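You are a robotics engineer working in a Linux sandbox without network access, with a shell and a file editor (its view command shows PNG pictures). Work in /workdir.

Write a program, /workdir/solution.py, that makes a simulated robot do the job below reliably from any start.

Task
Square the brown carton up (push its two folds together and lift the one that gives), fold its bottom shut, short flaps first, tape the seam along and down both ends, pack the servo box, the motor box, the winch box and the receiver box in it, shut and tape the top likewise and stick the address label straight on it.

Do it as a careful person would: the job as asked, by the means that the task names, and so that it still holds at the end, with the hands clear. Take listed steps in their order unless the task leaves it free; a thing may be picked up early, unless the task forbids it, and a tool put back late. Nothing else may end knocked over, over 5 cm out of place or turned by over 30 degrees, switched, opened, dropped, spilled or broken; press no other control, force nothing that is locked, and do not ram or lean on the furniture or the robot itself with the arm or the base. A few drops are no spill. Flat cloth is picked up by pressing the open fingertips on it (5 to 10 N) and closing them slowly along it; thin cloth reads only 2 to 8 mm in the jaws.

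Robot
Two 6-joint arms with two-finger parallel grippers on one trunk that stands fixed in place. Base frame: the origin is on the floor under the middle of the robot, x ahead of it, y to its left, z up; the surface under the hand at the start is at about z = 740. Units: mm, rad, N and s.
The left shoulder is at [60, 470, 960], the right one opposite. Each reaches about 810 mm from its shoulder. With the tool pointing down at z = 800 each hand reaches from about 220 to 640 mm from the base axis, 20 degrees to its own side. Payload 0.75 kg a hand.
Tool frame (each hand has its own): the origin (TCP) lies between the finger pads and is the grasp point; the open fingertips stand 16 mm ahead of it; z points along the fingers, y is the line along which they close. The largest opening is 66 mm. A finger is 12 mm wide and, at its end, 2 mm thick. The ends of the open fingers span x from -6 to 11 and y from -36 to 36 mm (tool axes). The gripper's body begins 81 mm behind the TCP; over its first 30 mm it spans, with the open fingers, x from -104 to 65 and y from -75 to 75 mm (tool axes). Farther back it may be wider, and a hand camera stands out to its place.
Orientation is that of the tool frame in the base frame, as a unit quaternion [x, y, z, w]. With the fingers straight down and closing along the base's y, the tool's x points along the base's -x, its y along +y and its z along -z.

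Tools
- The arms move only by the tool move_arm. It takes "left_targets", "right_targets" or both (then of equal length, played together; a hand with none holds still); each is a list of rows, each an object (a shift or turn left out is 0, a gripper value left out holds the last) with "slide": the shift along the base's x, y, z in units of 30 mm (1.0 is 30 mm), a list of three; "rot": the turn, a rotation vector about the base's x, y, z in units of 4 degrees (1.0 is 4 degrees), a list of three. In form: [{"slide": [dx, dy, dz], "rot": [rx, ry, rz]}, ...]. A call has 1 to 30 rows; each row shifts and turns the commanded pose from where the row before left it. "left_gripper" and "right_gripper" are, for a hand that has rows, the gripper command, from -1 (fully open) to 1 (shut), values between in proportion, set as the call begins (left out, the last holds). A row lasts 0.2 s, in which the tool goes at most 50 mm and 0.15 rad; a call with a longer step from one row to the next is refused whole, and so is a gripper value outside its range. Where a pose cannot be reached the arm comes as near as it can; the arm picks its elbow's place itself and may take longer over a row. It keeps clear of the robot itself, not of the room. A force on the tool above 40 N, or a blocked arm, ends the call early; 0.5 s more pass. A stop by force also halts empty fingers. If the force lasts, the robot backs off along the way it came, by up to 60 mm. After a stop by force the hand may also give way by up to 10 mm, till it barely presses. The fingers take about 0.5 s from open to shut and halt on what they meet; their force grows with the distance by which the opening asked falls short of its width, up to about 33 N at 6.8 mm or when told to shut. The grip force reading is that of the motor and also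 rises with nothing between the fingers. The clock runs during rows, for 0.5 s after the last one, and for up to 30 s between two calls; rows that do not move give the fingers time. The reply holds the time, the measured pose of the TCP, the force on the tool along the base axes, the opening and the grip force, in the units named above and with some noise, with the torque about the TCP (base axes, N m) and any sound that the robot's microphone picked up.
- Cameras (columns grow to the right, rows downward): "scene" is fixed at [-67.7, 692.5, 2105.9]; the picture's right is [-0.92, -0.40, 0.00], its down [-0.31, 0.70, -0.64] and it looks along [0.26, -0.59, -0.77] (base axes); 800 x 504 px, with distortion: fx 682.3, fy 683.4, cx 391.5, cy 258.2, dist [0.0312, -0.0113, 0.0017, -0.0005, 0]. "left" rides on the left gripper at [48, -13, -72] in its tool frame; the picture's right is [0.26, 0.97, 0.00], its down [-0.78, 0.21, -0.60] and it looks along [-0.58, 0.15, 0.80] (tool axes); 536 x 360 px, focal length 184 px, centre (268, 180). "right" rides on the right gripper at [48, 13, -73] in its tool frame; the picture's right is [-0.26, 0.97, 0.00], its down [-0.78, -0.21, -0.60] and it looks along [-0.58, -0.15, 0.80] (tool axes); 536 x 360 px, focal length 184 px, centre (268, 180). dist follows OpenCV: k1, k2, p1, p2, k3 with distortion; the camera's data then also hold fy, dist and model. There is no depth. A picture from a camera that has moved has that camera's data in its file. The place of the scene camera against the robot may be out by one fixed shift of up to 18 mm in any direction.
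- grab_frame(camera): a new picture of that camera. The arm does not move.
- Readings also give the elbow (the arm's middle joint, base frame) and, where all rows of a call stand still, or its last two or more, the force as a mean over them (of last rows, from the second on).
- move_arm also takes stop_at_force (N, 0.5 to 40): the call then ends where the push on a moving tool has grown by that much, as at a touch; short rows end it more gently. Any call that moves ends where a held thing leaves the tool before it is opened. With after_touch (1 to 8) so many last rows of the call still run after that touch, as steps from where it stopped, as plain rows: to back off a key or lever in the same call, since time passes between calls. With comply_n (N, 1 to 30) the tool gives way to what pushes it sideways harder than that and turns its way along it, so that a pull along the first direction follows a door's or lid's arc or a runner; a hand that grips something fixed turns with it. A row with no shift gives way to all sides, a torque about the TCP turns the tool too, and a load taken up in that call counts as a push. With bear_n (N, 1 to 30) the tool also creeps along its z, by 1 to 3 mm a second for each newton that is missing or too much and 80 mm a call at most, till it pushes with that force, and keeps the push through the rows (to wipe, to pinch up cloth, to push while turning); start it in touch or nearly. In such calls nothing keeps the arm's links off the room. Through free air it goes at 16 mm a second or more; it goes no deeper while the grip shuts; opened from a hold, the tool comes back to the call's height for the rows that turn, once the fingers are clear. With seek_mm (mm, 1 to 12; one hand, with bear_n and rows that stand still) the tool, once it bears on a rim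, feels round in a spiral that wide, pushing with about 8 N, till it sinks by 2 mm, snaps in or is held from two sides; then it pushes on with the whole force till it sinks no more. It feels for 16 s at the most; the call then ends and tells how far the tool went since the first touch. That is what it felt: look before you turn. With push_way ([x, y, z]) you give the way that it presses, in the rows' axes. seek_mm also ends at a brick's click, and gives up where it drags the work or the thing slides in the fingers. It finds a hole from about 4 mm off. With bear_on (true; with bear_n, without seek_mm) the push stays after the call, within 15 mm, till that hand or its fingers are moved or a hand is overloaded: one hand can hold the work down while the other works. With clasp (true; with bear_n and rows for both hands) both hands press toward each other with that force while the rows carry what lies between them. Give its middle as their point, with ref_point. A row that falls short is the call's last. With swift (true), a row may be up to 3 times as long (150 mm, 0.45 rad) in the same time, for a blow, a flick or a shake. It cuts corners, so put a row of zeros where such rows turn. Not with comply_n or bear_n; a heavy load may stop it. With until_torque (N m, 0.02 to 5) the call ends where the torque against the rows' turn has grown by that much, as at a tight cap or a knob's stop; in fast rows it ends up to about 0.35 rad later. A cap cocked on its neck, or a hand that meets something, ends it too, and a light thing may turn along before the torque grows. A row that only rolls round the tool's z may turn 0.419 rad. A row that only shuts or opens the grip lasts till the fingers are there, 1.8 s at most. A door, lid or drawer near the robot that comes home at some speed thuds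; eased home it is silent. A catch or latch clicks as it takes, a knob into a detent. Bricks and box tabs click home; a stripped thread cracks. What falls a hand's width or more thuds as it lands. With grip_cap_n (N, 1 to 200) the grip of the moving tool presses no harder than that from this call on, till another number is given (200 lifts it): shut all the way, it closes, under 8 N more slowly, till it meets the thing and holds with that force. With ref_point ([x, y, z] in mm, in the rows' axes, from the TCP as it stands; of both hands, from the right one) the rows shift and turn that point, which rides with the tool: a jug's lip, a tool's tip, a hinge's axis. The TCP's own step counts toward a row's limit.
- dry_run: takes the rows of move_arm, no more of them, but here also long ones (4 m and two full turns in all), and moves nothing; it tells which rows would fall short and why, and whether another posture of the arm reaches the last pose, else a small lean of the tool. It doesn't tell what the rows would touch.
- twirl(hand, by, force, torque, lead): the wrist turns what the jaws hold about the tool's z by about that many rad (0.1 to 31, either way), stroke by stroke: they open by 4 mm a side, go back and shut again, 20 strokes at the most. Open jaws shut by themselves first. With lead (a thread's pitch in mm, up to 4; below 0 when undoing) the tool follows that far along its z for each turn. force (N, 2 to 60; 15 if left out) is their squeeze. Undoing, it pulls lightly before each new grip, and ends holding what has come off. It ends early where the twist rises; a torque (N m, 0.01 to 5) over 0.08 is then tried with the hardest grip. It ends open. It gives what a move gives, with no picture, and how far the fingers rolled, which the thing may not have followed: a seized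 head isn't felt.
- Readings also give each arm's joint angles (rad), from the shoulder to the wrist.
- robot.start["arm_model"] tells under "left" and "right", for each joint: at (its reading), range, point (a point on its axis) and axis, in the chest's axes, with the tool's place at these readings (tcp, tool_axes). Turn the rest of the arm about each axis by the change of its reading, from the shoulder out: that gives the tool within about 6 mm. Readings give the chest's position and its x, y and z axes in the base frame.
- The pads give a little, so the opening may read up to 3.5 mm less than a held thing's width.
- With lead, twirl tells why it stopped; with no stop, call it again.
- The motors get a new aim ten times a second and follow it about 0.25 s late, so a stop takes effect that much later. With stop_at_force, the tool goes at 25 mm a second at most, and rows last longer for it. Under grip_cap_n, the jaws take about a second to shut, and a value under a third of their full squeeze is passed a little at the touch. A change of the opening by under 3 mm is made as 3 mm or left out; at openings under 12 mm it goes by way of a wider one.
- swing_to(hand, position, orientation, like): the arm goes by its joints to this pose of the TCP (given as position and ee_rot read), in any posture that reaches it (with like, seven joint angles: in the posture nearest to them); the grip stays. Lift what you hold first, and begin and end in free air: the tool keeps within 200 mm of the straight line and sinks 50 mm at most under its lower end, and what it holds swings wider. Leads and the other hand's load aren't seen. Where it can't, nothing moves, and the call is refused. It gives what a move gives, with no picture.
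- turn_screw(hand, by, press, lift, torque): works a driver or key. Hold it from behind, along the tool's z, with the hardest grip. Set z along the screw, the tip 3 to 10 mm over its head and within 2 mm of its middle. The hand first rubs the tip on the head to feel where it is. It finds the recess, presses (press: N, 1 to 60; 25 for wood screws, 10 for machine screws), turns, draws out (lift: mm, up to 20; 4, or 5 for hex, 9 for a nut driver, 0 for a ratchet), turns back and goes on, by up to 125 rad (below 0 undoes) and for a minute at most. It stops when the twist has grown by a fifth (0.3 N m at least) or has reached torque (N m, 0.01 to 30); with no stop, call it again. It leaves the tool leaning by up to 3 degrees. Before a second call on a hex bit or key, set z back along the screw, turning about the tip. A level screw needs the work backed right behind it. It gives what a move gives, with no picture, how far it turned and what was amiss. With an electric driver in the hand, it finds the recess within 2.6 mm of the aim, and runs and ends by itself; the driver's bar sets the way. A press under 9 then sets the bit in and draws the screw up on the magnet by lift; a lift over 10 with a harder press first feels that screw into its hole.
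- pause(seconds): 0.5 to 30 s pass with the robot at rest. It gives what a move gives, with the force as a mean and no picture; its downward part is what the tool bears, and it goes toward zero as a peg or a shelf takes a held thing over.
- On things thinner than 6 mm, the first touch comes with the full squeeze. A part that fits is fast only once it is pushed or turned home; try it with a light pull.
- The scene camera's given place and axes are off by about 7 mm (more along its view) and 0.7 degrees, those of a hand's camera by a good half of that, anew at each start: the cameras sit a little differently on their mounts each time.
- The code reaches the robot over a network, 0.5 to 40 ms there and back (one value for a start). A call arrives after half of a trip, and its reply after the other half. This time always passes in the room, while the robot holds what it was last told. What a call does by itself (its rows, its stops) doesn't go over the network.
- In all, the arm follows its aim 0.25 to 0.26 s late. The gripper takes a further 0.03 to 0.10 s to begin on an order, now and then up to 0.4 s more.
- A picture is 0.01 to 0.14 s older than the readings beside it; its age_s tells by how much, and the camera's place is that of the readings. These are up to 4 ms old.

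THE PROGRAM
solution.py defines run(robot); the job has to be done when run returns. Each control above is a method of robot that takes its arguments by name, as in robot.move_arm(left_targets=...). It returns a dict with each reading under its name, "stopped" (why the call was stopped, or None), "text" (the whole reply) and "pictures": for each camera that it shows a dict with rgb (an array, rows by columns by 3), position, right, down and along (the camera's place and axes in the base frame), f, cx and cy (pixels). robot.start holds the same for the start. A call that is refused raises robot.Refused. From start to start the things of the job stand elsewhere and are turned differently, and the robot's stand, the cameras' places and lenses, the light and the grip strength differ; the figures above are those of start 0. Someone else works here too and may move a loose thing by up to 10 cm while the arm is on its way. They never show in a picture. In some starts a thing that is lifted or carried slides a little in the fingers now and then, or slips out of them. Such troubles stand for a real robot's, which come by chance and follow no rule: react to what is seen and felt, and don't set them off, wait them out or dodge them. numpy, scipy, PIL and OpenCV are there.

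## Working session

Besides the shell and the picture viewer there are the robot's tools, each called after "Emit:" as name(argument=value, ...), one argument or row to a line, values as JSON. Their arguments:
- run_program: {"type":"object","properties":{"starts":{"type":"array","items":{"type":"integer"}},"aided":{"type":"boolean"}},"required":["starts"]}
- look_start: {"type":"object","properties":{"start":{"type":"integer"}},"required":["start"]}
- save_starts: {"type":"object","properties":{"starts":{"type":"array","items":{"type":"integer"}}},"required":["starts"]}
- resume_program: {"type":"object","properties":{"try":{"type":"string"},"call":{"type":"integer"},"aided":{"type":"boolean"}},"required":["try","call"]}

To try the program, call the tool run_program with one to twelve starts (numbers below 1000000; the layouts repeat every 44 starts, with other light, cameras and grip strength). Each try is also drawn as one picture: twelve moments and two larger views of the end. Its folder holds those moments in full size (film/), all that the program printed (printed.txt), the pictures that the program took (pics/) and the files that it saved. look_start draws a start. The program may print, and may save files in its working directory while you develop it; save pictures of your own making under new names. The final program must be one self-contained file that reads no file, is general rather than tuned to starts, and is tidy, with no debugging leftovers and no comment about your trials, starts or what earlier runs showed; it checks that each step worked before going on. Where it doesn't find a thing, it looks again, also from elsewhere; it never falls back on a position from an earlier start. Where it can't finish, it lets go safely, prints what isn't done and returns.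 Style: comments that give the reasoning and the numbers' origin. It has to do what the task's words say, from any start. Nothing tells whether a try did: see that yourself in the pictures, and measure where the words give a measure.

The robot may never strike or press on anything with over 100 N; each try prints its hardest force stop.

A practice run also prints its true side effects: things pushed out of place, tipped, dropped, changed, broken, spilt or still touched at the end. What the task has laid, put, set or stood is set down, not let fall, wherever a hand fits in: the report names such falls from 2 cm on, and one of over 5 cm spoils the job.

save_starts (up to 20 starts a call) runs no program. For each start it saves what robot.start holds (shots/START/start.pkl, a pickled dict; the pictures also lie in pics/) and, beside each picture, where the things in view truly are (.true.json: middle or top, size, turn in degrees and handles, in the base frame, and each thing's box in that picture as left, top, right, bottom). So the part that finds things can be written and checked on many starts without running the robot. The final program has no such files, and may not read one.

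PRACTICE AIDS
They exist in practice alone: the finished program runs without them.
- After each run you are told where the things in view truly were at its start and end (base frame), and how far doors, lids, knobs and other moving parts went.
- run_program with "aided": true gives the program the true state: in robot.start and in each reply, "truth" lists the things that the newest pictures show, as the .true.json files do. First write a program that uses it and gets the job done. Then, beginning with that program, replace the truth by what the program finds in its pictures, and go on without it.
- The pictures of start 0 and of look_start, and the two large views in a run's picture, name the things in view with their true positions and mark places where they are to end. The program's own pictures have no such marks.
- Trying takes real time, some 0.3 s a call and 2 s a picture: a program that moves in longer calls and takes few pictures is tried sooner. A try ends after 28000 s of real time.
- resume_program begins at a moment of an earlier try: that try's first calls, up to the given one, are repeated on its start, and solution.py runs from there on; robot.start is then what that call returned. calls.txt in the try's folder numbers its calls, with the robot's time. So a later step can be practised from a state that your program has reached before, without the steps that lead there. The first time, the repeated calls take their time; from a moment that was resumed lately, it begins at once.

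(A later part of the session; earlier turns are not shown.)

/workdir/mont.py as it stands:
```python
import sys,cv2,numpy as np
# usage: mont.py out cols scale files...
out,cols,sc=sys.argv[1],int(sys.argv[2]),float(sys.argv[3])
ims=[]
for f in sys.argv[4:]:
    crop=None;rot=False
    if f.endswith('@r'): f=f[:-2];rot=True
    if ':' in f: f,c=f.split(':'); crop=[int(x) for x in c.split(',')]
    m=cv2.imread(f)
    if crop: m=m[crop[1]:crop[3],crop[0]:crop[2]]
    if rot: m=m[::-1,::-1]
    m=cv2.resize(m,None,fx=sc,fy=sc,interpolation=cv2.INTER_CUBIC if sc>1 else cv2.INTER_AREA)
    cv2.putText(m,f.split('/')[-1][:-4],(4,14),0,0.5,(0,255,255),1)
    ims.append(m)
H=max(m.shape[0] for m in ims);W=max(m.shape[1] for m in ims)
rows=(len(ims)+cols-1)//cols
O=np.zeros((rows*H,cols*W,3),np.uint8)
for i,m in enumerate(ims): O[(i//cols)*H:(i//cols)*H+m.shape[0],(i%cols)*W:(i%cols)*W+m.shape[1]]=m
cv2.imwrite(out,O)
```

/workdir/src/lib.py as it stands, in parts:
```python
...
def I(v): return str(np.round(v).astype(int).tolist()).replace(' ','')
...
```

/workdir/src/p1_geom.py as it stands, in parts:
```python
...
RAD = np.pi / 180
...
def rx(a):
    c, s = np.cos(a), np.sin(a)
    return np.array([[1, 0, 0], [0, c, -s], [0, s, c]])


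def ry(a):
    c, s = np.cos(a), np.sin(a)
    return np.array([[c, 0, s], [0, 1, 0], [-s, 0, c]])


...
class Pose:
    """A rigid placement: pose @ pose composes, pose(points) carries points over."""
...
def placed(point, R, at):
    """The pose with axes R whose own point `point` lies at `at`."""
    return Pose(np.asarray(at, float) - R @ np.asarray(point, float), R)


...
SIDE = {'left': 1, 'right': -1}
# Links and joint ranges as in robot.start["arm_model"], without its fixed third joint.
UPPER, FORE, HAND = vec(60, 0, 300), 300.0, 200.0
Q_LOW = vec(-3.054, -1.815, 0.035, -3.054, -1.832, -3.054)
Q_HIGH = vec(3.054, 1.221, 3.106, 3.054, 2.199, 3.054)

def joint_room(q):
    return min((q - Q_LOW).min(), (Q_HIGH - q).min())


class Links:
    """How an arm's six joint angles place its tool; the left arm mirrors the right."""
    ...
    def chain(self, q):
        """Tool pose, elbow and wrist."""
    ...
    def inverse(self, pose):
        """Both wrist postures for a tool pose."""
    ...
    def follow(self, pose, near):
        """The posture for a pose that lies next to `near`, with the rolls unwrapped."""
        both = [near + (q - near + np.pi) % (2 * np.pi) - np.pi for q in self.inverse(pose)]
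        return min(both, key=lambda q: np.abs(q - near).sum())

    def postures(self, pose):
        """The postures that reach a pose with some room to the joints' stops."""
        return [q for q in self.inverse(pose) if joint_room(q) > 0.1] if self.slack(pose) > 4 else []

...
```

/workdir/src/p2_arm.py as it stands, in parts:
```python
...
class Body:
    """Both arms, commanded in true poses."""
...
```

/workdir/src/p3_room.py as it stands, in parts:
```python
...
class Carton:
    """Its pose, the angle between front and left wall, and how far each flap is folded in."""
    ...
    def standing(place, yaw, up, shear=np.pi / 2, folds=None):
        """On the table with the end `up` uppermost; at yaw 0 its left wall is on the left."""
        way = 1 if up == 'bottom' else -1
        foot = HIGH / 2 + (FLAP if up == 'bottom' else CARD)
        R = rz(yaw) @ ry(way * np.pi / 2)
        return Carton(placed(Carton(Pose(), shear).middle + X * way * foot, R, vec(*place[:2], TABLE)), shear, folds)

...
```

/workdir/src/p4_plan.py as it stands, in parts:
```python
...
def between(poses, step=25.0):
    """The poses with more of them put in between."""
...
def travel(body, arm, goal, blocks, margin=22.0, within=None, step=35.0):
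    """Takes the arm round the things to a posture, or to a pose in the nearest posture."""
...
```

```bash
cd /workdir && cat mock.py; cat src/dv.py; cat lg.py; cat cl.py; cat vw.py; cat t2.py; ls; ls runs | tail -12
```

```text
# kinematic dry run of the whole job: perfect tracking, no physics, no pictures
import sys,json,os; sys.path.insert(0,'/workdir/src'); import lib; from lib import *
class Mock:
    class Refused(Exception): pass
    def __init__(s):
        s.q={h:PARKED[h].copy() for h in SIDE}; s.L={h:Links(h) for h in SIDE}; FRICTION[:]=0; WEIGHTS[:]=0; s.w={'left':66.,'right':66.}; s.t=0; s.n=0; s.start=s.reply()
    def reply(s):
        r={'time_s':s.t,'stopped':None,'text':''}
        for h in SIDE: r[h+'_joint angles']=np.insert(s.q[h],2,0); r[h+'_gripper_width']=s.w[h]
        return r
    def swing_to(s,hand,like,**k):
        s.n+=1; s.t+=1.5; s.q[hand]=np.delete(like,2); return s.reply()
    def move_arm(s,**k):
        s.n+=1
        for h,L in s.L.items():
            P=L.forward(s.q[h]); bad=0
            for row in k.get(h+'_targets') or []:
                P=Pose(P.p+30*np.array(row.get('slide',[0,0,0])),turn(4*RAD*np.array(row.get('rot',[0,0,0]),float))@P.R); s.q[h]=L.follow(P,s.q[h])
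                if (joint_room(s.q[h])<0 or L.slack(P)<0) and not bad: bad=1; log('  MOCK: out of reach',h,P.p,s.q[h].round(2))
            if h+'_gripper' in k:
                w=(1-k[h+'_gripper'])*33; st=[f.name for f in traceback.extract_stack()]
                s.w[h]=2.2 if 'pinch_flaps' in st or ('tip_up' in st or 'square_up' in st) and w==0 else 21 if 'take_gun' in st and w==0 else w+6 if 'carry_box' in st else w
        d=apart(*[a.balls(s.q[a.hand]) for a in s.job.body.arms])
        if d<12: log('  MOCK: arms',round(d),'apart at',s.n)
        s.t+=.5+.2*max(len(k.get(h+'_targets') or []) for h in SIDE)
        return s.reply()
def truth(i):
    T={}
    for c in ['scene','left','right']:
        for t in json.load(open(f'/workdir/shots/{i}/pics/000_{c}.true.json'))['things']: T[t['name']]=t
    return T
def layjob(i):
    rng=np.random.default_rng(i); job=Job(Mock()); job.body.robot.job=job; T=truth(i) if i<20 else {}
    cx,cy=np.subtract(T['address label']['centre'][:2],(124,230)) if T else (rng.uniform(395,506),rng.uniform(-234,-32))
    u=lambda a,b=None:np.r_[rng.uniform(-a,a,2),0]; yaw=lambda a:rz(rng.uniform(-a,a)*RAD)
    B=Pose(vec(cx-61,cy+245,744.5)+u(8),yaw(4)); P={'board':B,'feeder':Pose((cx+124,cy+230,815),yaw(3)),'tape gun':Pose(vec(cx+40,cy-415,769)+u(40)*(1.5,.3,0),rz(10*RAD)@yaw(16))}
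    for n,(x,y) in zip(GOODS,((-47,50),(-47,-50),(47,50),(47,-50))): P[n]=B@Pose((x,y,4.5+SIZES[n][2]/2),yaw(6))
    for n in P:
        if TNAME.get(n,n) in T: P[n]=tpose(T[TNAME.get(n,n)])
    C=tpose(T['brown carton'],740) if 'brown carton' in T else Pose(vec(cx,cy,740)+u(30),yaw(9))
    job.carton=job.last_seen=Carton(C,3*RAD); job.places=P; job.home=dict(P); job.set_walls(); return job
Job.find=lambda *a:None; Job.track=lambda *a:Match(99,1,1,99); Job.glance=lambda *a:[]; Eyes.shoot=lambda *a:(0,0,0); Eyes.view=lambda *a:None
def play(i,first=0,last=99):
    job=layjob(i); t0=time.time()
    try:
        for what,nxt in STAGES[first:last]: pursue(job,nxt)
        park(job); log(i,'DONE',job.body.robot.n,'calls',round(job.body.robot.t),'s; cpu',round(time.time()-t0))
    except Trouble as e: log(i,'FAILED',what,e)
if __name__=='__main__':
    tr=Job.track; instrument(); Job.track=tr; Eyes.view=lambda *a:None; lib.frozen=lambda j:0
    import lib as _l; _l.tape_holds=(lambda f:lambda j:f(j) or True)(_l.tape_holds)
    lo,hi=map(int,os.environ.get('ST','0,99').split(','))
    for i in sys.argv[1:]: play(int(i),lo,hi)
# drawing helpers for development
def draw(view,things,sought=None,scale=2,width=1.5,crop=None,tag=''):
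    rgb=view.image@np.linalg.inv(CHANNELS).T; im=np.clip(rgb*120,0,255)[:,:,::-1].astype('u1').copy()
    im[view.clear==0]=im[view.clear==0]*0.8+vec(40,0,20)
    im=cv2.resize(im,None,fx=scale,fy=scale,interpolation=cv2.INTER_CUBIC)
    e=Edges(view,things,sought or things,5); miss,trust=e.match(np.zeros(len(e.at)),width)
    for a,t,pl in zip(e.at,trust,e.plain):
        c=((255,255,0) if pl else (0,255,0)) if t>.25 else ((255,0,255) if pl else (0,0,255))
        cv2.circle(im,tuple((((a+.5)*scale-.5)*16).astype(int)),14,c,-1,cv2.LINE_AA,4)
    if crop:
        m=(np.median(e.at,0) if len(e.at) else view.centre)*scale; H,W=im.shape[:2]
        x=int(np.clip(m[0]-crop[0]/2,0,max(0,W-crop[0]))); y=int(np.clip(m[1]-crop[1]/2,0,max(0,H-crop[1]))); im=im[y:y+crop[1],x:x+crop[0]].copy()
    cv2.putText(im,str(tag),(4,14),0,.5,(0,255,255)); return im
def sheet(ims,cols,out='v/a.png'):
    H=max(m.shape[0] for m in ims);W=max(m.shape[1] for m in ims); O=np.zeros(((len(ims)+cols-1)//cols*H,cols*W,3),'u1')
    for i,m in enumerate(ims): O[i//cols*H:i//cols*H+m.shape[0],i%cols*W:i%cols*W+m.shape[1]]=m
    cv2.imwrite(out if out.startswith('/') else '/workdir/'+out,O)
# lg.py run [from [to]] [-a]: the log without the uneventful lines
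import sys,re,glob
a=[x for x in sys.argv[1:] if x!='-a']; every='-a' in sys.argv
lo,hi=(list(map(int,a[1:]))+[0,10**6][len(a)-1:])[:2]
for f in sorted(glob.glob('/workdir/runs/'+(a[0].replace('/','_start') if '/' in a[0] else a[0]+'_*')+'/log.txt')):
    out=[]; n=0; last=None; print('#####',f.split('/')[-2])
    for l in open(f):
        l=l.rstrip(); m=re.match(r'[ =>!]*(\d+)',l); n=int(m[1]) if m else n
        if not lo<=n<=hi or not l: continue
        if l.startswith('gauge'):
            e=[abs(int(v)) for x in re.findall(r'err\[(.*?)\]',l) for v in x.split(',')]; out.append(l[:16]+' maxerr %d'%max(e or [0])); continue
        if re.match(r' +\d+ (track|hunt)',l):
            e=re.search(r'err\[(.*?)\] y(\S+)(?: W(\S+))?(.*)',l)
            big=e and (max(abs(int(v)) for v in e[1].split(','))>4 or abs(float(e[2]))>2 or abs(float(e[3] or 0))>3 or 'TILT' in e[4] or re.search(r'[fb][tb]=',e[4]))
            key=(l.split()[2],re.sub(r'\d+s$','',l.split('|')[-1]))
            if not every and (not(big or '!' in l or ' hunt ' in l) or key==last): continue
            last=key; l=' '+re.sub(r' +',' ',l.replace('track ','').replace('carton ','').replace('-0 ','0 ').replace('TILT','T')).strip()
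        elif re.match(r'\d+ t\d+ ',l):
            l=re.sub(r' t\d+ ',' ',l).strip()
            if out and re.match(r'\d+ [a-z_]+',out[-1]) and len(out[-1])<150: out[-1]+='; '+l; continue
        elif l.startswith('=='): l=' '.join(l.split()[:4])
        elif 'heard' in l:
            l=l.strip().replace('heard: ','').replace(', ','').replace('rip','r')
            if out and out[-1].startswith('>>') and 'stopped' not in out[-1]: out[-1]+=' '+l[2:]; continue
        elif 'stopped' in l: l=re.sub(r'; the comm.*?( L\[|$)',r'\1',l.strip())
        out.append(l[:170])
    print('\n'.join(out))
# cl.py run from to [hand]: the recorded moves
import sys; sys.path.insert(0,'src'); from lib import *
R=Rec(sys.argv[1]); lo,hi=map(int,sys.argv[2:4])
for r in R.all:
    if r[0]=='call' and lo<=r[1]<=hi:
        _,n,a,rep,H,st=r; s=f"{n} {st[-1][0][:8]}:{st[-1][1]}" if st else f'{n}'
        s+=' '+' '.join(f'{k}={v}' for k,v in a.items() if k in('bear_n','bear_on','clasp'))
        for h in SIDE:
            if (h+'_targets' in a or a.get('hand')==h) and h[0] in (sys.argv[4:]+['lr'])[0]:
                q0,lag,q1,goal,pose,qd=H[h]
                s+=f" | {h[0].upper()}{len(a.get(h+'_targets',[]))} at{I(pose.p)} e{I(pose.p-goal.p)} dq{I((q1-qd)/RAD*10)} F{I(rep[h+'_wrist_force'])} w{rep[h+'_gripper_width']:.0f}"
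        print(s+(' STOP' if rep['stopped'] else ''))
# vw.py run:call[:k] ... [raw] : the views of a track record with the fitted model
import sys; sys.path.insert(0,'src'); from lib import *
ims=[]; raw='raw' in sys.argv; cams=[a[1:] for a in sys.argv if a[0]=='+']
for a in [a for a in sys.argv[1:] if ':' in a]:
    run,n,*k=a.split(':'); R=Rec(run); job,name,views=R.at(int(n),int(k[0]) if k else 0)
    m=job.track(name,views,8,True); thing=job.guess(name,8); things=job.things(name)+[thing]
    for v in views:
        if cams and v.name[0] not in cams[0]: continue
        if raw:
            im=R.shot(v.call)[1]['rgb'][:,:,::-1].copy()
            if v.name=='scene':
                c=v.pixels(job.pose(name).p).astype(int); x=int(np.clip(c[0]-134,0,532)); y=int(np.clip(c[1]-90,0,324)); im=cv2.resize(im[y:y+180,x:x+268],None,fx=2,fy=2,interpolation=cv2.INTER_CUBIC)
            cv2.putText(im,f'{run} {v.call} {v.name}',(4,14),0,.5,(0,255,255)); ims.append(im)
        else: ims.append(draw(v,things,[thing],2 if v.name=='scene' else 1,crop=(536,360),tag=f'{run} {v.call} {v.name} {m.part:.2f}'))
sheet(ims,3 if len(ims)!=4 else 2)
# replay all first carton track records of each look
import sys; sys.path.insert(0,'src'); from lib import *
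for run in sys.argv[1:]:
    R=Rec(run); done=set(); out=[]; t0=time.time()
    for r in R.seen:
        if r[0]!='track' or r[2]!='carton' or r[1] in done or len(r[3])>3: continue
        done.add(r[1]); job,name,views=R.at(r[1]); t=tfit(FRESH)
        m=job.track(name,views,8,True)
        if m.part<.75 and job.hunt(name,views,130).support>m.support: m=job.track(name,views,8,True)
        c=job.carton
        if not t: continue
        bad=np.linalg.norm((c.middle-t.middle-job.gauge)[:2])>6 or abs(c.shear-t.shear)>4*RAD or any(abs(v-c.folds.get(k,0))>22*RAD for k,v in t.folds.items() if k[1]==c.up and f'brown carton {k[0]} {k[1]} flap' in FRESH)
        out.append((bad,round(m.part*100),r[1]))
        if bad and m.part>.5: print('  ',r[1],round(m.part*100),state(job,name))
    print(run,'good',sorted(p for b,p,n in out if not b)[:12],'of',len(out),round(time.time()-t0),'s')
am.pkl
am.py
am2.pkl
am2.py
am3.py
cl.py
g1.py
g2.py
lay.py
lg.py
m5.py
m7.py
mk.sh
mock.py
mont.py
offs.pkl
old
pics
poses.pkl
runs
short.sh
shots
solution.py
src
start0
survey.pkl
t1.py
t2.py
v
vw.py
zoom.py
090_start1
090_start5
090_start9
091_start0
091_start1
091_start5
091_start9
092_start1
093_start0
093_start17
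093_start5
093_start9
```

```bash
cd /workdir && ls runs/093_start5 runs/093_start5/film; tail -25 runs/093_start5/log.txt | cut -c1-220
```

```text
runs/093_start5:
calls.txt
film
film.png
log.txt
pics
printed.txt
rec.pkl
solution.py

runs/093_start5/film:
00_0s.png
01_547s.png
02_629s.png
03_711s.png
04_727s.png
05_775s.png
06_810s.png
07_818s.png
08_833s.png
09_871s.png
10_982s.png
11_1008s.png
758 t825 fold_second_long
  765 track carton slr 336/90%/1.4 b[328,-274,876] y65 W88 fb51 lb90 bt-7 bb89 rb88 | err[-1,-2,-1] y0 W1 
  772 track carton slr 301/83%/1.7 b[331,-273,876] y65 W89 fb90 lb90 bt-7 bb53 rb89 | err[1,-4,-1] y1 W1 
772 t846 hold_seam
  779 track carton slr 284/81%/1.4 b[333,-270,876] y65 W87 fb92 lb90 bt-6 bb53 rb89 | err[3,-1,-1] y1 W-1 
  785 track carton slr 294/90%/1.5 b[331,-269,876] y65 W88 fb93 lb90 bt-6 bb89 rb89 | err[0,0,-1] y1 W0 
785 t864 take_gun
  792 track gun slr 207/89%/1.3 [416,-599,769] y11 | err[0,0,0] y1
  802 track gun slr 254/79%/2.2 [417,-598,874] y11 held[48,-19,4][-1,-10,0] | err[1,2,3] y1
802 t881 run_tape
   >>815 heard: rip
   >>816 heard: rip
   >>821 heard: rip
   >>822 heard: rip, rip, rip
   >>832 heard: rip, rip, rip
   >>863 heard: snap
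866 t975 put_back tape gun
   >>868 stopped in row 11 (right hand): the held thing left the tool; the commanded pose is now the mea L[-4,6,-2] R[2,0,0]
  !!868 put_back: Trouble('the right arm met something on its way') line [402]
Once more, as the right arm met something on its way.
  871 track carton sl 204/80%/1.8 b[332,-267,876] y66 W87 fb92 lb90 bt-4 bb89 rb89 | err[1,0,-1] y1 W-0 
  871 hunt gun sl 20/30%/17.2! [414,-618,769] y11 | err[37,92,0] y-12 0s
871 t987 tape_holds
  879 track carton sllr 465/84%/1.1 b[332,-267,876] y65 W88 fb93 lb90 bb89 rb89 | err[0,-1,-1] y1 W0 
DONE 22 min cpu 107
```

```bash
cd /workdir && python mont.py v/a.png 2 1 runs/093_start5/film/10_982s.png runs/093_start5/film/11_1008s.png; python cl.py 093/5 862 871 r; tail -12 runs/093_start5/calls.txt | cut -c1-250
```

```text
862 free:430  | R3 at[116,-171,1071] e[18,-15,-68] dq[-51,8,146,-161,-32,218] F[3,-1,0] w22
863 run_tape:451  | R11 at[157,-181,1218] e[1,2,-9] dq[-5,3,10,3,-6,-12] F[-2,-7,-12] w22
864 run_tape:451  | R1 at[156,-183,1230] e[0,0,4] dq[-3,0,-6,10,-1,-8] F[2,4,-10] w22
865 run_tape:451  | R1 at[156,-183,1228] e[0,-1,1] dq[3,-1,1,-12,1,13] F[2,6,2] w22
866 run_tape:452 
867 put_back:402  | R30 at[380,-670,1014] e[-1,-2,-2] dq[6,16,-17,-14,32,-1] F[-10,4,-8] w22
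868 put_back:402  | R12 at[370,-646,856] e[-3,-20,22] dq[-13,-22,-27,-55,41,28] F[2,0,0] w0 STOP
869 
870 987.1 s grab_frame
871 987.2 s grab_frame
872 988.1 s grab_frame
873 988.2 s grab_frame
874 991.8 s move_arm
875 993.3 s move_arm
876 993.3 s grab_frame
877 995.7 s move_arm
878 997.3 s move_arm
879 997.3 s grab_frame
880 1001.5 s move_arm
881 1007.5 s move_arm
```

View /workdir/v/a.png

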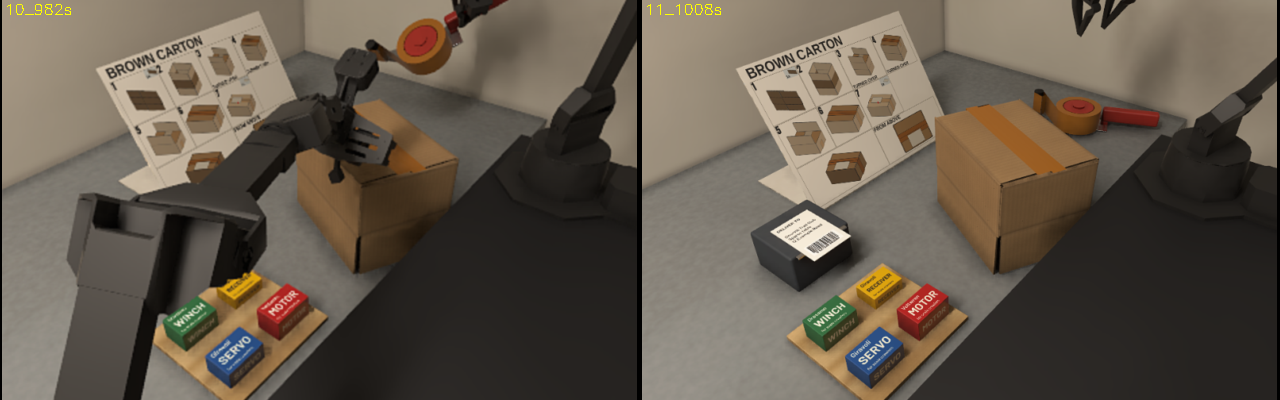

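```bash
cd /workdir && python cl.py 093/5 808 863 r | awk '{ if ($0 ~ /\| R/) print }' | cut -c1-130; grep -n "def run_tape" src/p8_steps.py
```

```text
808 run_tape:432  | R1 at[630,-402,991] e[1,-1,6] dq[0,0,-12,-2,4,2] F[-1,1,-10] w22
809 run_tape:432  | R1 at[629,-401,985] e[0,1,0] dq[1,0,-1,-2,1,-5] F[17,-4,-8] w22
810 run_tape:434  | R5 at[592,-384,989] e[1,0,5] dq[0,-4,-4,-2,-2,3] F[17,-4,-8] w22
811 run_tape:434  | R1 at[589,-384,987] e[-1,-1,3] dq[-1,-5,6,2,0,-9] F[8,-1,-4] w22
812 run_tape:434  | R1 at[590,-386,988] e[-1,-2,4] dq[-2,-5,4,3,1,-9] F[-10,1,-4] w22
813 run_tape:434  | R1 at[593,-383,990] e[2,1,5] dq[2,-3,-5,2,-1,7] F[-12,1,-2] w22
814 run_tape:434  | R1 at[590,-386,984] e[-1,-2,0] dq[-2,-3,6,2,-1,-4] F[5,-2,0] w22
815 roll:424 bear_n=4 | R18 at[572,-376,1056] e[-17,6,1] dq[3,-35,55,4,-9,-41] F[18,-6,-7] w22
816 free:430  | R6 at[566,-367,1099] e[-3,7,6] dq[7,-5,-5,-4,4,34] F[2,0,-12] w22
817 free:430  | R1 at[565,-369,1094] e[-4,5,2] dq[5,-6,3,-5,1,0] F[6,-2,-1] w22
818 free:430  | R1 at[569,-374,1097] e[-1,0,5] dq[0,-6,1,2,-3,0] F[-13,2,-6] w22
819 free:430  | R1 at[569,-373,1096] e[0,0,4] dq[0,-1,-4,2,2,0] F[-13,3,-6] w22
820 free:430  | R1 at[569,-374,1091] e[0,0,-1] dq[0,0,2,1,-1,0] F[1,-1,0] w22
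821 free:430  | R19 at[457,-322,1136] e[1,0,2] dq[-2,5,-12,-10,9,17] F[13,-3,-3] w22
822 roll:424 bear_n=5 | R24 at[328,-264,1134] e[-3,0,2] dq[2,-10,13,24,-5,-33] F[10,-1,6] w22
832 roll:424 bear_n=5 | R15 at[237,-221,1132] e[-1,0,1] dq[13,-7,9,35,-21,-52] F[9,4,6] w22
833 free:430  | R9 at[201,-207,1125] e[17,-11,-7] dq[-138,-9,17,-751,175,802] F[0,1,-1] w22
834 free:430  | R2 at[201,-206,1125] e[16,-10,-8] dq[-130,-8,17,904,-104,-855] F[0,2,-4] w22
835 free:430  | R1 at[200,-206,1125] e[16,-10,-7] dq[-127,-8,17,869,-107,-825] F[0,1,-3] w22
836 free:430  | R1 at[200,-205,1126] e[15,-10,-7] dq[-125,-8,17,833,-109,-791] F[-2,0,-3] w22
837 free:430  | R1 at[198,-204,1125] e[13,-8,-7] dq[-110,-7,16,553,-105,-521] F[1,2,-8] w22
838 free:430  | R16 at[197,-203,1126] e[93,-45,30] dq[-498,-170,-1,715,-532,-576] F[2,3,-4] w22
839 free:430  | R5 at[195,-202,1126] e[90,-44,29] dq[-481,-170,1,494,-522,-364] F[5,6,-1] w22
840 free:430  | R5 at[119,-169,1099] e[14,-11,3] dq[-46,-52,17,7,-60,10] F[5,-8,-7] w22
841 free:430  | R1 at[118,-169,1099] e[14,-10,3] dq[-46,-51,15,7,-60,9] F[6,-8,-7] w22
842 free:430  | R1 at[118,-169,1099] e[14,-10,3] dq[-46,-51,15,7,-60,9] F[5,-7,-6] w22
843 free:430  | R11 at[118,-169,1100] e[46,-25,54] dq[-125,-212,-6,63,-184,-37] F[4,-6,-5] w22
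844 free:430  | R3 at[118,-169,1101] e[46,-25,55] dq[-125,-212,-7,61,-184,-37] F[5,-5,-4] w22
845 free:430  | R3 at[118,-169,1101] e[46,-25,55] dq[-125,-212,-7,61,-184,-37] F[4,-5,-5] w22
846 free:430  | R3 at[118,-169,1101] e[46,-25,55] dq[-125,-212,-7,61,-184,-37] F[4,-4,-5] w22
847 free:430  | R3 at[118,-169,1101] e[46,-25,55] dq[-125,-212,-7,61,-184,-37] F[3,-4,-5] w22
848 roll:424 bear_n=3 | R12 at[118,-169,1101] e[43,-24,94] dq[-119,-290,-45,106,-211,-156] F[4,-4,-4] w22
849 roll:424 bear_n=3 | R10 at[159,-186,1134] e[54,-27,95] dq[-243,-234,-95,232,-319,-233] F[-3,3,-9] w22
850 roll:424 bear_n=3 | R6 at[189,-198,1152] e[63,-29,99] dq[-346,-175,-127,507,-388,-467] F[0,1,-7] w22
851 roll:424 bear_n=3 | R5 at[216,-211,1165] e[73,-35,103] dq[-428,-123,-149,-389,509,453] F[0,3,-10] w22
852 roll:424 bear_n=3 | R5 at[231,-221,1173] e[71,-37,105] dq[-481,-67,-174,-26,554,130] F[-7,-2,-11] w22
853 free:430  | R26 at[199,-205,1141] e[88,-43,84] dq[-470,-196,-84,879,-484,-852] F[4,6,-1] w22
854 free:430  | R5 at[196,-203,1140] e[85,-41,82] dq[-453,-196,-83,720,-478,-697] F[5,6,0] w22
855 free:430  | R5 at[194,-202,1139] e[82,-40,81] dq[-445,-196,-79,659,-479,-644] F[6,6,-1] w22
856 free:430  | R5 at[116,-170,1072] e[4,-9,15] dq[-11,-47,7,-4,-19,-23] F[2,1,2] w22
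857 free:430  | R1 at[116,-171,1071] e[4,-9,13] dq[-11,-45,8,-4,-18,-23] F[3,0,2] w22
858 free:430  | R11 at[116,-171,1071] e[18,-15,-68] dq[-51,8,145,-161,-32,216] F[4,0,1] w22
859 free:430  | R3 at[116,-171,1071] e[18,-15,-68] dq[-51,8,145,-161,-32,218] F[2,0,1] w22
860 free:430  | R3 at[116,-171,1071] e[18,-15,-68] dq[-51,8,146,-161,-32,218] F[3,-1,1] w22
861 free:430  | R3 at[116,-171,1071] e[18,-15,-68] dq[-51,8,146,-161,-32,218] F[3,0,1] w22
862 free:430  | R3 at[116,-171,1071] e[18,-15,-68] dq[-51,8,146,-161,-32,218] F[3,-1,0] w22
863 run_tape:451  | R11 at[157,-181,1218] e[1,2,-9] dq[-5,3,10,3,-6,-12] F[-2,-7,-12] w22
410:def run_tape(job):
```

```bash
cd /workdir && cat > t3.py <<'E'
import sys; sys.path.insert(0,'src'); from lib import *
run=sys.argv[1]; R=Rec(run)
for r in R.all:
    if r[0]=='call' and r[1] in map(int,sys.argv[2:]):
        _,n,a,rep,H,st=r
        for h in SIDE:
            if h+'_targets' in a:
                q=H[h][2]; L=Links(h); t,e,w=L.chain(q); print(n,h,'q',q.round(2).tolist(),'want',H[h][5].round(2).tolist(),'tcp',I(t.p),'z',t.R[:,2].round(2).tolist(),'el',I(e),'wr',I(w))
        print('   ',[l for l in rep['text'].split('\n') if l.strip() and not l.startswith(('left','right','chest','time_s'))])
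E
python t3.py 093/5 822 832 833 838 840 843 848 856 858; python lg.py 091/1 | tail -22
```

```text
822 right q [0.17, -0.55, 2.39, 1.54, 0.94, -1.92] want [0.17, -0.53, 2.37, 1.5, 0.95, -1.86] tcp [325,-261,1131] z [0.41, 0.89, -0.18] el [-43,-488,1248] wr [242,-439,1166]
    ['heard: rip, rip, rip', 'stops so far: 1, the hardest at 40 N']
832 right q [0.7, -0.83, 2.53, 1.43, 0.42, -1.67] want [0.68, -0.82, 2.52, 1.37, 0.46, -1.58] tcp [234,-217,1130] z [0.42, 0.89, -0.18] el [-78,-586,1207] wr [150,-395,1167]
    ['heard: rip, rip, rip', 'stops so far: 1, the hardest at 40 N']
833 right q [1.06, -0.88, 2.57, 0.53, 0.09, -0.84] want [1.3, -0.86, 2.54, 1.84, -0.22, -2.24] tcp [200,-203,1122] z [0.44, 0.88, -0.2] el [-35,-638,1197] wr [111,-379,1161]
    ['stops so far: 1, the hardest at 40 N']
838 right q [1.12, -0.88, 2.57, -0.5, 0.08, 0.15] want [1.98, -0.58, 2.57, -1.74, 1.01, 1.16] tcp [200,-202,1124] z [0.47, 0.86, -0.19] el [-25,-642,1198] wr [107,-375,1162]
    ['stops so far: 1, the hardest at 40 N']
840 right q [1.9, -0.67, 2.6, -1.73, 0.9, 1.18] want [1.98, -0.58, 2.57, -1.74, 1.01, 1.16] tcp [119,-167,1107] z [0.53, 0.84, -0.1] el [106,-602,1232] wr [14,-336,1127]
    ['stops so far: 1, the hardest at 40 N']
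843 right q [1.91, -0.67, 2.6, -1.73, 0.91, 1.17] want [2.13, -0.3, 2.61, -1.84, 1.23, 1.24] tcp [119,-167,1108] z [0.53, 0.84, -0.1] el [106,-601,1233] wr [13,-336,1127]
    ['stops so far: 1, the hardest at 40 N']
848 right q [1.91, -0.67, 2.59, -1.73, 0.91, 1.17] want [2.12, -0.16, 2.67, -1.92, 1.28, 1.45] tcp [118,-167,1109] z [0.53, 0.84, -0.1] el [106,-601,1233] wr [13,-335,1128]
    ['stops so far: 1, the hardest at 40 N']
856 right q [1.91, -0.62, 2.69, -1.87, 0.92, 1.47] want [1.93, -0.54, 2.68, -1.87, 0.96, 1.51] tcp [115,-168,1081] z [0.5, 0.86, -0.08] el [102,-589,1239] wr [14,-340,1096]
    ['stops so far: 1, the hardest at 40 N']
858 right q [1.91, -0.62, 2.69, -1.87, 0.92, 1.47] want [2.0, -0.63, 2.44, -1.59, 0.98, 1.09] tcp [115,-168,1080] z [0.51, 0.86, -0.08] el [102,-588,1239] wr [14,-340,1095]
    ['stops so far: 1, the hardest at 40 N']
784 fold_first_long
 801 hunt board slr 34/94%/2.5 [323,112,744] y-5 0s
801 fold_second_long; 815 hold_seam; 829 take_gun
 836 gun slr 161/84%/1.4 [459,-515,769] y4 | err[-5,0,0] y0
 848 gun slr 207/69%/3.0 [458,-513,878] y4 held[45,-20,0][0,1,0] | err[-5,2,-1] y-0
 848 hunt gun slr 176/38%/3.9! [458,-513,878] y4 held[45,-20,0][0,1,0] | err[-5,2,-1] y0 0s
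848 run_tape
>>856 r 864 rr
>>865 stopped in row 1 (right hand): the arm was blocked L[0,2,4] R[2,-3,3]
>>867 rr
>>875 stopped in row 9 (right hand): the arm was blocked L[-2,2,1] R[5,3,-7]
!!875 run_tape: Trouble('the right hand was stopped') line [437, 417]
>>876 snap
876 put_back tape gun
 894 slr 198/72%/1.9 t[318,-163,794] y56 W89 ft93 lt90 bt94 rt107 | err[2,-3,2] y0 W0 ft=52 bt=47 rt=88
894 tape_holds
 903 slrlr 448/81%/1.0 t[317,-162,794] y56 W89 ft92 lt90 bt94 rt107 | err[1,-1,2] y0 W0 ft=52 bt=47 rt=88
== 903 stage 8
 906 slr 302/85%/1.2 t[317,-162,794] y56 W88 ft92 lt90 bt94 rt107 | err[0,-1,2] y0 W-1 ft=52 bt=47 rt=88
906 take_label; 920 stick_label
 971 label rslr 260/46%/1.5! [341,-126,849] y-34 | err[-8,-12,-22] y0
DONE 21 min cpu 87
```

```bash
cd /workdir && cat > solution.py <<'E'
import sys; sys.path.insert(0,'/workdir/src')
from lib import *
def run(robot):
    b=Body(robot); f=open('log.txt','w')
    for a in b.arms: travel(b,a,PARKED[a.hand],UNSEEN_ROOM,margin=45,step=45)
    r=b.right
    for y,z,yaw in [(-335,1127,58),(-335,1030,58),(-250,1127,52),(-250,1010,52),(-140,1010,52),(-140,920,52),(-335,930,58),(-335,1230,58),(-250,1010,30)]:
        R=rz(yaw*RAD)@ry(np.pi/2)@rz(np.pi/2)
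        best=None
        for roll in (-2.1,1.0):
          P=placed((0,0,-200),R@rz(roll),(110,y,z))
          for q in r.postures(P):
            if q[4]>0 and (best is None or abs(q[5]-1.2)<abs(best[5]-1.2)): best=q
        try: travel(b,r,best,UNSEEN_ROOM[:1],margin=20,step=45,within=3)
        except Exception as e: print(y,z,yaw,repr(e),file=f); continue
        t=robot.dry_run(right_targets=[{'slide':[-1/3,0,0]}]*22)['text']
        print(y,z,yaw,I(r.chain(r.q)[2]),r.q.round(1),t[:420].replace('\n',' '),file=f,flush=True)
E
```

```text
(no output)
```

Emit:
run_program(
  starts=[5],
  aided=true,
)

```text
start 5: the program ran to its end; ended at 29 s after 22 calls; force stops 0; side effects: none; picture: runs/094_start5/film.png
truly, at the start (base frame, mm): brown carton middle [395.0, -198.0, 742.0], turned -90.0 degrees; servo box middle [293.0, 107.0, 765.0], turned -90.0 degrees; brown carton inside top [350.0, -198.0, 828.0], turned -90.0 degrees; motor box middle [293.0, 7.0, 769.0], turned -90.0 degrees; winch box middle [387.0, 107.0, 767.0], turned -90.0 degrees; receiver box middle [387.0, 7.0, 761.0], turned -90.0 degrees; address label middle [519.0, 32.0, 815.0], turned -90.0 degrees; goods board middle [340.0, 57.0, 744.0], turned -90.0 degrees; label feeder middle [545.0, 32.0, 777.0], turned -90.0 degrees; brown carton left bottom flap middle [305.0, -163.0, 749.0], turned to 0.0 degrees (shut 90.0, open 0.0); brown carton left wall middle [395.0, -163.0, 749.0], turned to 2.0 degrees (shut 90.0, open 0.0); brown carton front bottom flap middle [301.0, -198.0, 742.0], turned to 0.0 degrees (shut 90.0, open 0.0); brown carton left top flap middle [485.0, -163.0, 749.0], turned to 0.0 degrees (shut 90.0, open 0.0); brown carton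 back bottom flap middle [301.0, -368.0, 752.0], turned to 0.0 degrees (shut 90.0, open 0.0); brown carton front top flap middle [489.0, -198.0, 742.0], turned to 0.0 degrees (shut 90.0, open 0.0); brown carton back wall middle [395.0, -368.0, 752.0], turned to 178.0 degrees (shut 90.0, open 0.0)
truly, at the end (base frame, mm): brown carton middle [395.0, -198.0, 742.0], turned -90.0 degrees; servo box middle [293.0, 107.0, 765.0], turned -90.0 degrees; brown carton inside top [350.0, -198.0, 828.0], turned -90.0 degrees; motor box middle [293.0, 7.0, 769.0], turned -90.0 degrees; winch box middle [387.0, 107.0, 767.0], turned -90.0 degrees; receiver box middle [387.0, 7.0, 761.0], turned -90.0 degrees; address label middle [519.0, 32.0, 815.0], turned -90.0 degrees; brown carton left bottom flap middle [305.0, -163.0, 749.0], turned to 0.0 degrees (shut 90.0, open 0.0); brown carton front bottom flap middle [301.0, -198.0, 742.0], turned to 0.0 degrees (shut 90.0, open 0.0); brown carton left wall middle [395.0, -163.0, 749.0], turned to 2.0 degrees (shut 90.0, open 0.0); brown carton left top flap middle [485.0, -163.0, 749.0], turned to 0.0 degrees (shut 90.0, open 0.0); brown carton back bottom flap middle [301.0, -368.0, 752.0], turned to 0.0 degrees (shut 90.0, open 0.0); brown carton front top flap middle [489.0, -198.0, 742.0], turned to 0.0 degrees (shut 90.0, open 0.0); goods board middle [340.0, 57.0, 744.0], turned -90.0 degrees; brown carton back wall middle [395.0, -368.0, 752.0], turned to 178.0 degrees (shut 90.0, open 0.0); brown carton back top flap middle [489.0, -368.0, 752.0], turned to 0.0 degrees (shut 90.0, open 0.0)
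truly, parts that move: brown carton left bottom flap turns from 90 (shut) to 0 (open) degrees: 0 at the start, 0 to 0 on the way, 0 at the end; brown carton left wall turns from 90 (shut) to 0 (open) degrees: 2 at the start, 2 to 2 on the way, 2 at the end; brown carton front bottom flap turns from 90 (shut) to 0 (open) degrees: 0 at the start, 0 to 0 on the way, 0 at the end; brown carton left top flap turns from 90 (shut) to 0 (open) degrees: 0 at the start, 0 to 0 on the way, 0 at the end; brown carton back bottom flap turns from 90 (shut) to 0 (open) degrees: 0 at the start, 0 to 0 on the way, 0 at the end; brown carton front top flap turns from 90 (shut) to 0 (open) degrees: 0 at the start, 0 to 0 on the way, 0 at the end; brown carton back wall turns from 90 (shut) to 0 (open) degrees: 178 at the start, 178 to 178 on the way, 178 at the end; brown carton back top flap turns from 90 (shut) to 0 (open) degrees: 0 at the start, 0 to 0 on the way, 0 at the end
```

```bash
cd /workdir && cat runs/094*/log.txt
```

```text
-335 1127 58 [110,-335,1127] [ 1.2 -0.7  2.6 -2.6  0.4  2.1] right hand would fall short: row 11, 12, 13, 14, 15, 16, 17, 18, 19, 20, 21, 22 (row 11: the arm would meet the robot's body; short by 10.0 mm and 0.0 rad; no clear posture reaches the last pose from here)
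-335 1030 58 [111,-334,1031] [ 1.2 -0.3  2.8 -2.9  0.9  2.5] right hand would fall short: row 11, 12, 13, 14, 15, 16, 17, 18, 19, 20, 21, 22 (row 11: the arm would meet the robot's body; short by 10.0 mm and 0.0 rad; no clear posture reaches the last pose from here)
-250 1127 52 [111,-249,1125] [ 1.3 -0.3  2.4 -2.4  0.6  1.9] right hand would fall short: row 14, 15, 16, 17, 18, 19, 20, 21, 22 (row 14: the arm would meet the robot's body; short by 10.0 mm and 0.0 rad; no clear posture reaches the last pose from here)
-250 1010 52 [110,-250,1010] [ 1.3 -0.   2.6 -2.6  1.   2.3] right hand would fall short: row 13, 14, 15, 16, 17, 18, 19, 20, 21, 22 (row 13: the arm would meet the robot's body; short by 4.0 mm and 0.0 rad; no clear posture reaches the last pose from here)
-140 1010 52 [110,-139,1010] [ 1.4  0.3  2.2 -2.5  0.9  2.2] right hand would fall short: row 17, 18, 19, 20, 21, 22 (row 17: the arm would meet the robot's body; short by 4.0 mm and 0.0 rad; no clear posture reaches the last pose from here; it does with the tool turned by [-0.209, 0.157, 0.454] rad about the base axes)
-140 920 52 [110,-141,920] [ 1.4  0.5  2.2 -2.6  1.2  2.4] right hand would fall short: row 17, 18, 19, 20, 21, 22 (row 17: the arm would meet the robot's body; short by 4.0 mm and 0.0 rad; no clear posture reaches the last pose from here; it does with the tool turned by [-0.209, 0.157, 0.454] rad about the base axes)
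-335 930 58 [108,-333,929] [ 1.2  0.3  2.8 -2.9  1.6  2.6] right hand would fall short: row 11, 12, 13, 14, 15, 16, 17, 18, 19, 20, 21, 22 (row 11: the arm would meet the robot's body; short by 10.0 mm and 0.0 rad; no clear posture reaches the last pose from here)
-335 1230 58 [109,-334,1228] [ 1.2 -0.7  2.3 -1.5  0.2  0.9] right hand would fall short: row 11, 12, 13, 14, 15, 16, 17, 18, 19, 20, 21, 22 (row 11: the arm would meet the robot's body; short by 10.0 mm and 0.0 rad; no clear posture reaches the last pose from here)
-250 1010 30 [109,-253,1009] [ 1.3 -0.   2.6 -2.2  1.2  2.2] right hand would fall short: row 13, 14, 15, 16, 17, 18, 19, 20, 21, 22 (row 13: the arm would meet the robot's body; short by 5.0 mm and 0.0 rad; no clear posture reaches the last pose from here)
```

```bash
cd /workdir && sed -i 's/^Q_HIGH = vec(3.054, 1.221/Q_HIGH = vec(1.91, 1.221/; s/^# Links and joint ranges as in robot.start\["arm_model"\], without its fixed third joint./# Links and joint ranges as in robot.start["arm_model"], without its fixed third joint. The first\n# joint ends where dry_run has the arm meet the body./' src/p1_geom.py && cat > t4.py <<'E'
import sys; sys.path.insert(0,'src'); from lib import *
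A=Arm('right'); end,top=136,14.5
def path(K,slant):
    H=(GUN_GRIP@Pose(R=np.eye(3)))
    H=Pose(GUN_GRIP.p, ry(-slant*RAD)@GUN_GRIP.R)
    g=lambda a,x,z: placed(ROLLER,K.R@ry(a*RAD)@rx(np.pi/2),K([x,0,z]))@H
    return [g(130,end+45,-66),g(130,end,-66),g(130,end,top),g(86,118,top),g(86,-122,top),g(70,-128,top),g(45,-140,top),g(30,-139,-2),g(30,-end,-41),g(64,-end,-41),g(55,-end-25,-41),g(55,-end-40,40),g(75,-end-40,110)]
print('z.x',(ry(-10*RAD)@GUN_GRIP.R)[0,2])
for up in ('bottom','top'):
  for yaw in (40,52,62):
    for slant in (-15,-5,5,15,30):
        s=f'{up[0]} yaw{yaw} sl{slant:3d}:'
        for C in [(352,-140),(352,-200),(352,-260),(380,-260),(440,-140),(440,-230)]:
            K=Carton.standing(C,yaw*RAD,up).rim; P=between(path(K,slant),7); best=None
            for q in A.inverse(P[0]):
                tr=[q]
                for p in P[1:]: tr.append(A.follow(p,tr[-1]))
                tr=np.array(tr); room=min(joint_room(t) for t in tr)
                if best is None or room>best[0]: best=(room,np.abs(tr[:,4]).min(),tr[:,0].max(),min(map(A.slack,P)))
            s+=' | %5.2f %.2f %.2f %3.0f'%best
        print(s)
E
python t4.py
```

```text
z.x 0.17364817766693033
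b yaw40 sl-15: |  0.32 0.89 1.59 199 |  0.31 0.89 1.60 248 |  0.31 0.86 1.60 245 |  0.41 0.77 1.50 219 |  0.54 0.71 1.37 183 |  0.57 0.67 1.31 171
b yaw40 sl -5: |  0.26 0.63 1.65 179 |  0.25 0.61 1.66 226 |  0.23 0.56 1.68 229 |  0.32 0.59 1.59 203 |  0.47 0.60 1.44 166 |  0.51 0.53 1.40 157
b yaw40 sl  5: |  0.22 0.32 1.69 153 |  0.20 0.29 1.71 198 |  0.18 0.23 1.73 207 |  0.26 0.26 1.65 181 |  0.42 0.32 1.49 142 |  0.44 0.32 1.47 136
b yaw40 sl 15: |  0.20 0.02 1.71 124 |  0.18 0.01 1.73 167 |  0.15 0.07 1.76 181 |  0.23 0.04 1.68 156 |  0.39 0.03 1.52 113 |  0.40 0.02 1.51 112
b yaw40 sl 30: |  0.19 0.40 1.72  76 |  0.17 0.43 1.74 118 |  0.14 0.47 1.77 139 |  0.21 0.44 1.70 114 |  0.36 0.40 1.55  65 |  0.36 0.40 1.55  70
b yaw52 sl-15: |  0.29 0.74 1.62 201 |  0.28 0.71 1.63 197 |  0.27 0.63 1.64 184 |  0.39 0.55 1.51 157 |  0.43 0.59 1.35 113 |  0.40 0.55 1.27 105
b yaw52 sl -5: |  0.22 0.63 1.69 187 |  0.19 0.60 1.72 180 |  0.15 0.53 1.76 165 |  0.28 0.41 1.63 139 |  0.44 0.39 1.44  99 |  0.41 0.29 1.39  88
b yaw52 sl  5: |  0.16 0.32 1.75 167 |  0.12 0.28 1.79 159 |  0.07 0.21 1.84 143 |  0.18 0.24 1.73 116 |  0.40 0.32 1.51  80 |  0.38 0.23 1.49  67
b yaw52 sl 15: |  0.12 0.02 1.79 143 |  0.08 0.02 1.83 134 |  0.02 0.09 1.89 117 |  0.12 0.06 1.79  91 |  0.35 0.03 1.56  56 |  0.33 0.02 1.56  42
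b yaw52 sl 30: |  0.09 0.40 1.82 100 |  0.06 0.43 1.85  92 |  0.00 0.49 1.91  76 |  0.09 0.46 1.82  50 |  0.23 0.40 1.61  14 |  0.06 0.40 1.62   1
b yaw62 sl-15: |  0.30 0.61 1.61 145 |  0.30 0.54 1.61 144 |  0.24 0.41 1.63 136 |  0.27 0.44 1.45 108 |  0.25 0.57 1.29  57 |  0.24 0.59 1.17  54
b yaw62 sl -5: |  0.20 0.43 1.71 129 |  0.17 0.36 1.74 126 |  0.11 0.23 1.80 116 |  0.27 0.13 1.64  89 |  0.23 0.28 1.40  41 |  0.20 0.30 1.32  35
b yaw62 sl  5: |  0.12 0.31 1.79 108 |  0.07 0.26 1.84 104 | -0.01 0.16 1.92  93 |  0.13 0.20 1.78  66 |  0.17 0.09 1.49  20 |  0.11 0.02 1.46  13
b yaw62 sl 15: |  0.07 0.01 1.84  83 |  0.01 0.04 1.90  79 | -0.09 0.13 2.00  68 |  0.04 0.08 1.87  41 | -0.05 0.05 1.57  -4 | -0.39 0.05 1.57 -12
b yaw62 sl 30: |  0.02 0.41 1.89  42 | -0.04 0.44 1.95  38 | -0.12 0.51 2.03  28 | -0.02 0.47 1.93   1 |  0.00 0.38 1.65 -45 | -0.00 0.29 1.68 -52
t yaw40 sl-15: |  0.27 1.06 1.59 213 |  0.25 1.08 1.60 250 |  0.23 1.07 1.60 233 |  0.26 1.01 1.50 207 |  0.38 0.91 1.37 173 |  0.36 0.93 1.31 160
t yaw40 sl -5: |  0.26 0.93 1.65 195 |  0.25 0.94 1.66 242 |  0.23 0.93 1.68 222 |  0.32 0.84 1.59 197 |  0.44 0.74 1.44 167 |  0.40 0.72 1.40 151
t yaw40 sl  5: |  0.22 0.64 1.69 170 |  0.20 0.64 1.71 228 |  0.18 0.61 1.73 206 |  0.26 0.63 1.65 181 |  0.42 0.61 1.49 155 |  0.43 0.58 1.47 136
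t yaw40 sl 15: |  0.20 0.33 1.71 141 |  0.18 0.31 1.73 200 |  0.15 0.27 1.76 185 |  0.23 0.30 1.68 160 |  0.39 0.30 1.52 137 |  0.40 0.33 1.51 115
t yaw40 sl 30: |  0.19 0.12 1.72  93 |  0.17 0.13 1.74 152 |  0.14 0.17 1.77 149 |  0.21 0.15 1.70 123 |  0.36 0.13 1.55  99 |  0.36 0.12 1.55  79
t yaw52 sl-15: |  0.29 0.97 1.62 190 |  0.27 0.97 1.63 185 |  0.12 0.91 1.64 173 |  0.14 0.87 1.51 146 |  0.24 0.86 1.35 104 |  0.22 0.87 1.27  96
t yaw52 sl -5: |  0.22 0.78 1.69 181 |  0.19 0.77 1.72 174 |  0.15 0.71 1.76 159 |  0.28 0.62 1.63 133 |  0.27 0.62 1.44  94 |  0.23 0.57 1.39  83
t yaw52 sl  5: |  0.16 0.64 1.75 167 |  0.12 0.64 1.79 158 |  0.07 0.59 1.84 142 |  0.18 0.49 1.73 116 |  0.27 0.44 1.51  79 |  0.23 0.34 1.49  66
t yaw52 sl 15: |  0.12 0.33 1.79 147 |  0.08 0.31 1.83 137 |  0.02 0.25 1.89 121 |  0.12 0.28 1.79  94 |  0.25 0.31 1.56  59 |  0.20 0.29 1.56  45
t yaw52 sl 30: |  0.09 0.12 1.82 110 |  0.06 0.14 1.85 101 |  0.00 0.19 1.91  85 |  0.09 0.17 1.82  59 |  0.15 0.13 1.61  22 |  0.04 0.11 1.62   9
t yaw62 sl-15: |  0.30 0.90 1.61 135 |  0.17 0.86 1.61 134 | -0.03 0.76 1.63 126 | -0.01 0.78 1.45  99 |  0.07 0.86 1.29  48 |  0.06 0.89 1.17  45
t yaw62 sl -5: |  0.20 0.65 1.71 124 |  0.17 0.59 1.74 121 |  0.11 0.46 1.80 111 |  0.20 0.44 1.64  84 |  0.07 0.57 1.40  36 |  0.04 0.57 1.32  31
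t yaw62 sl  5: |  0.12 0.48 1.79 107 |  0.07 0.43 1.84 103 | -0.01 0.34 1.92  93 |  0.13 0.18 1.78  65 |  0.02 0.29 1.49  20 | -0.03 0.25 1.46  12
t yaw62 sl 15: |  0.07 0.33 1.84  87 |  0.01 0.30 1.90  82 | -0.09 0.22 2.00  71 |  0.04 0.27 1.87  44 | -0.18 0.16 1.57  -1 | -0.54 0.04 1.57  -9
t yaw62 sl 30: |  0.02 0.12 1.89  50 | -0.04 0.15 1.95  46 | -0.12 0.21 2.03  36 | -0.02 0.17 1.93   9 | -0.12 0.10 1.65 -38 | -0.12 0.08 1.68 -45
```

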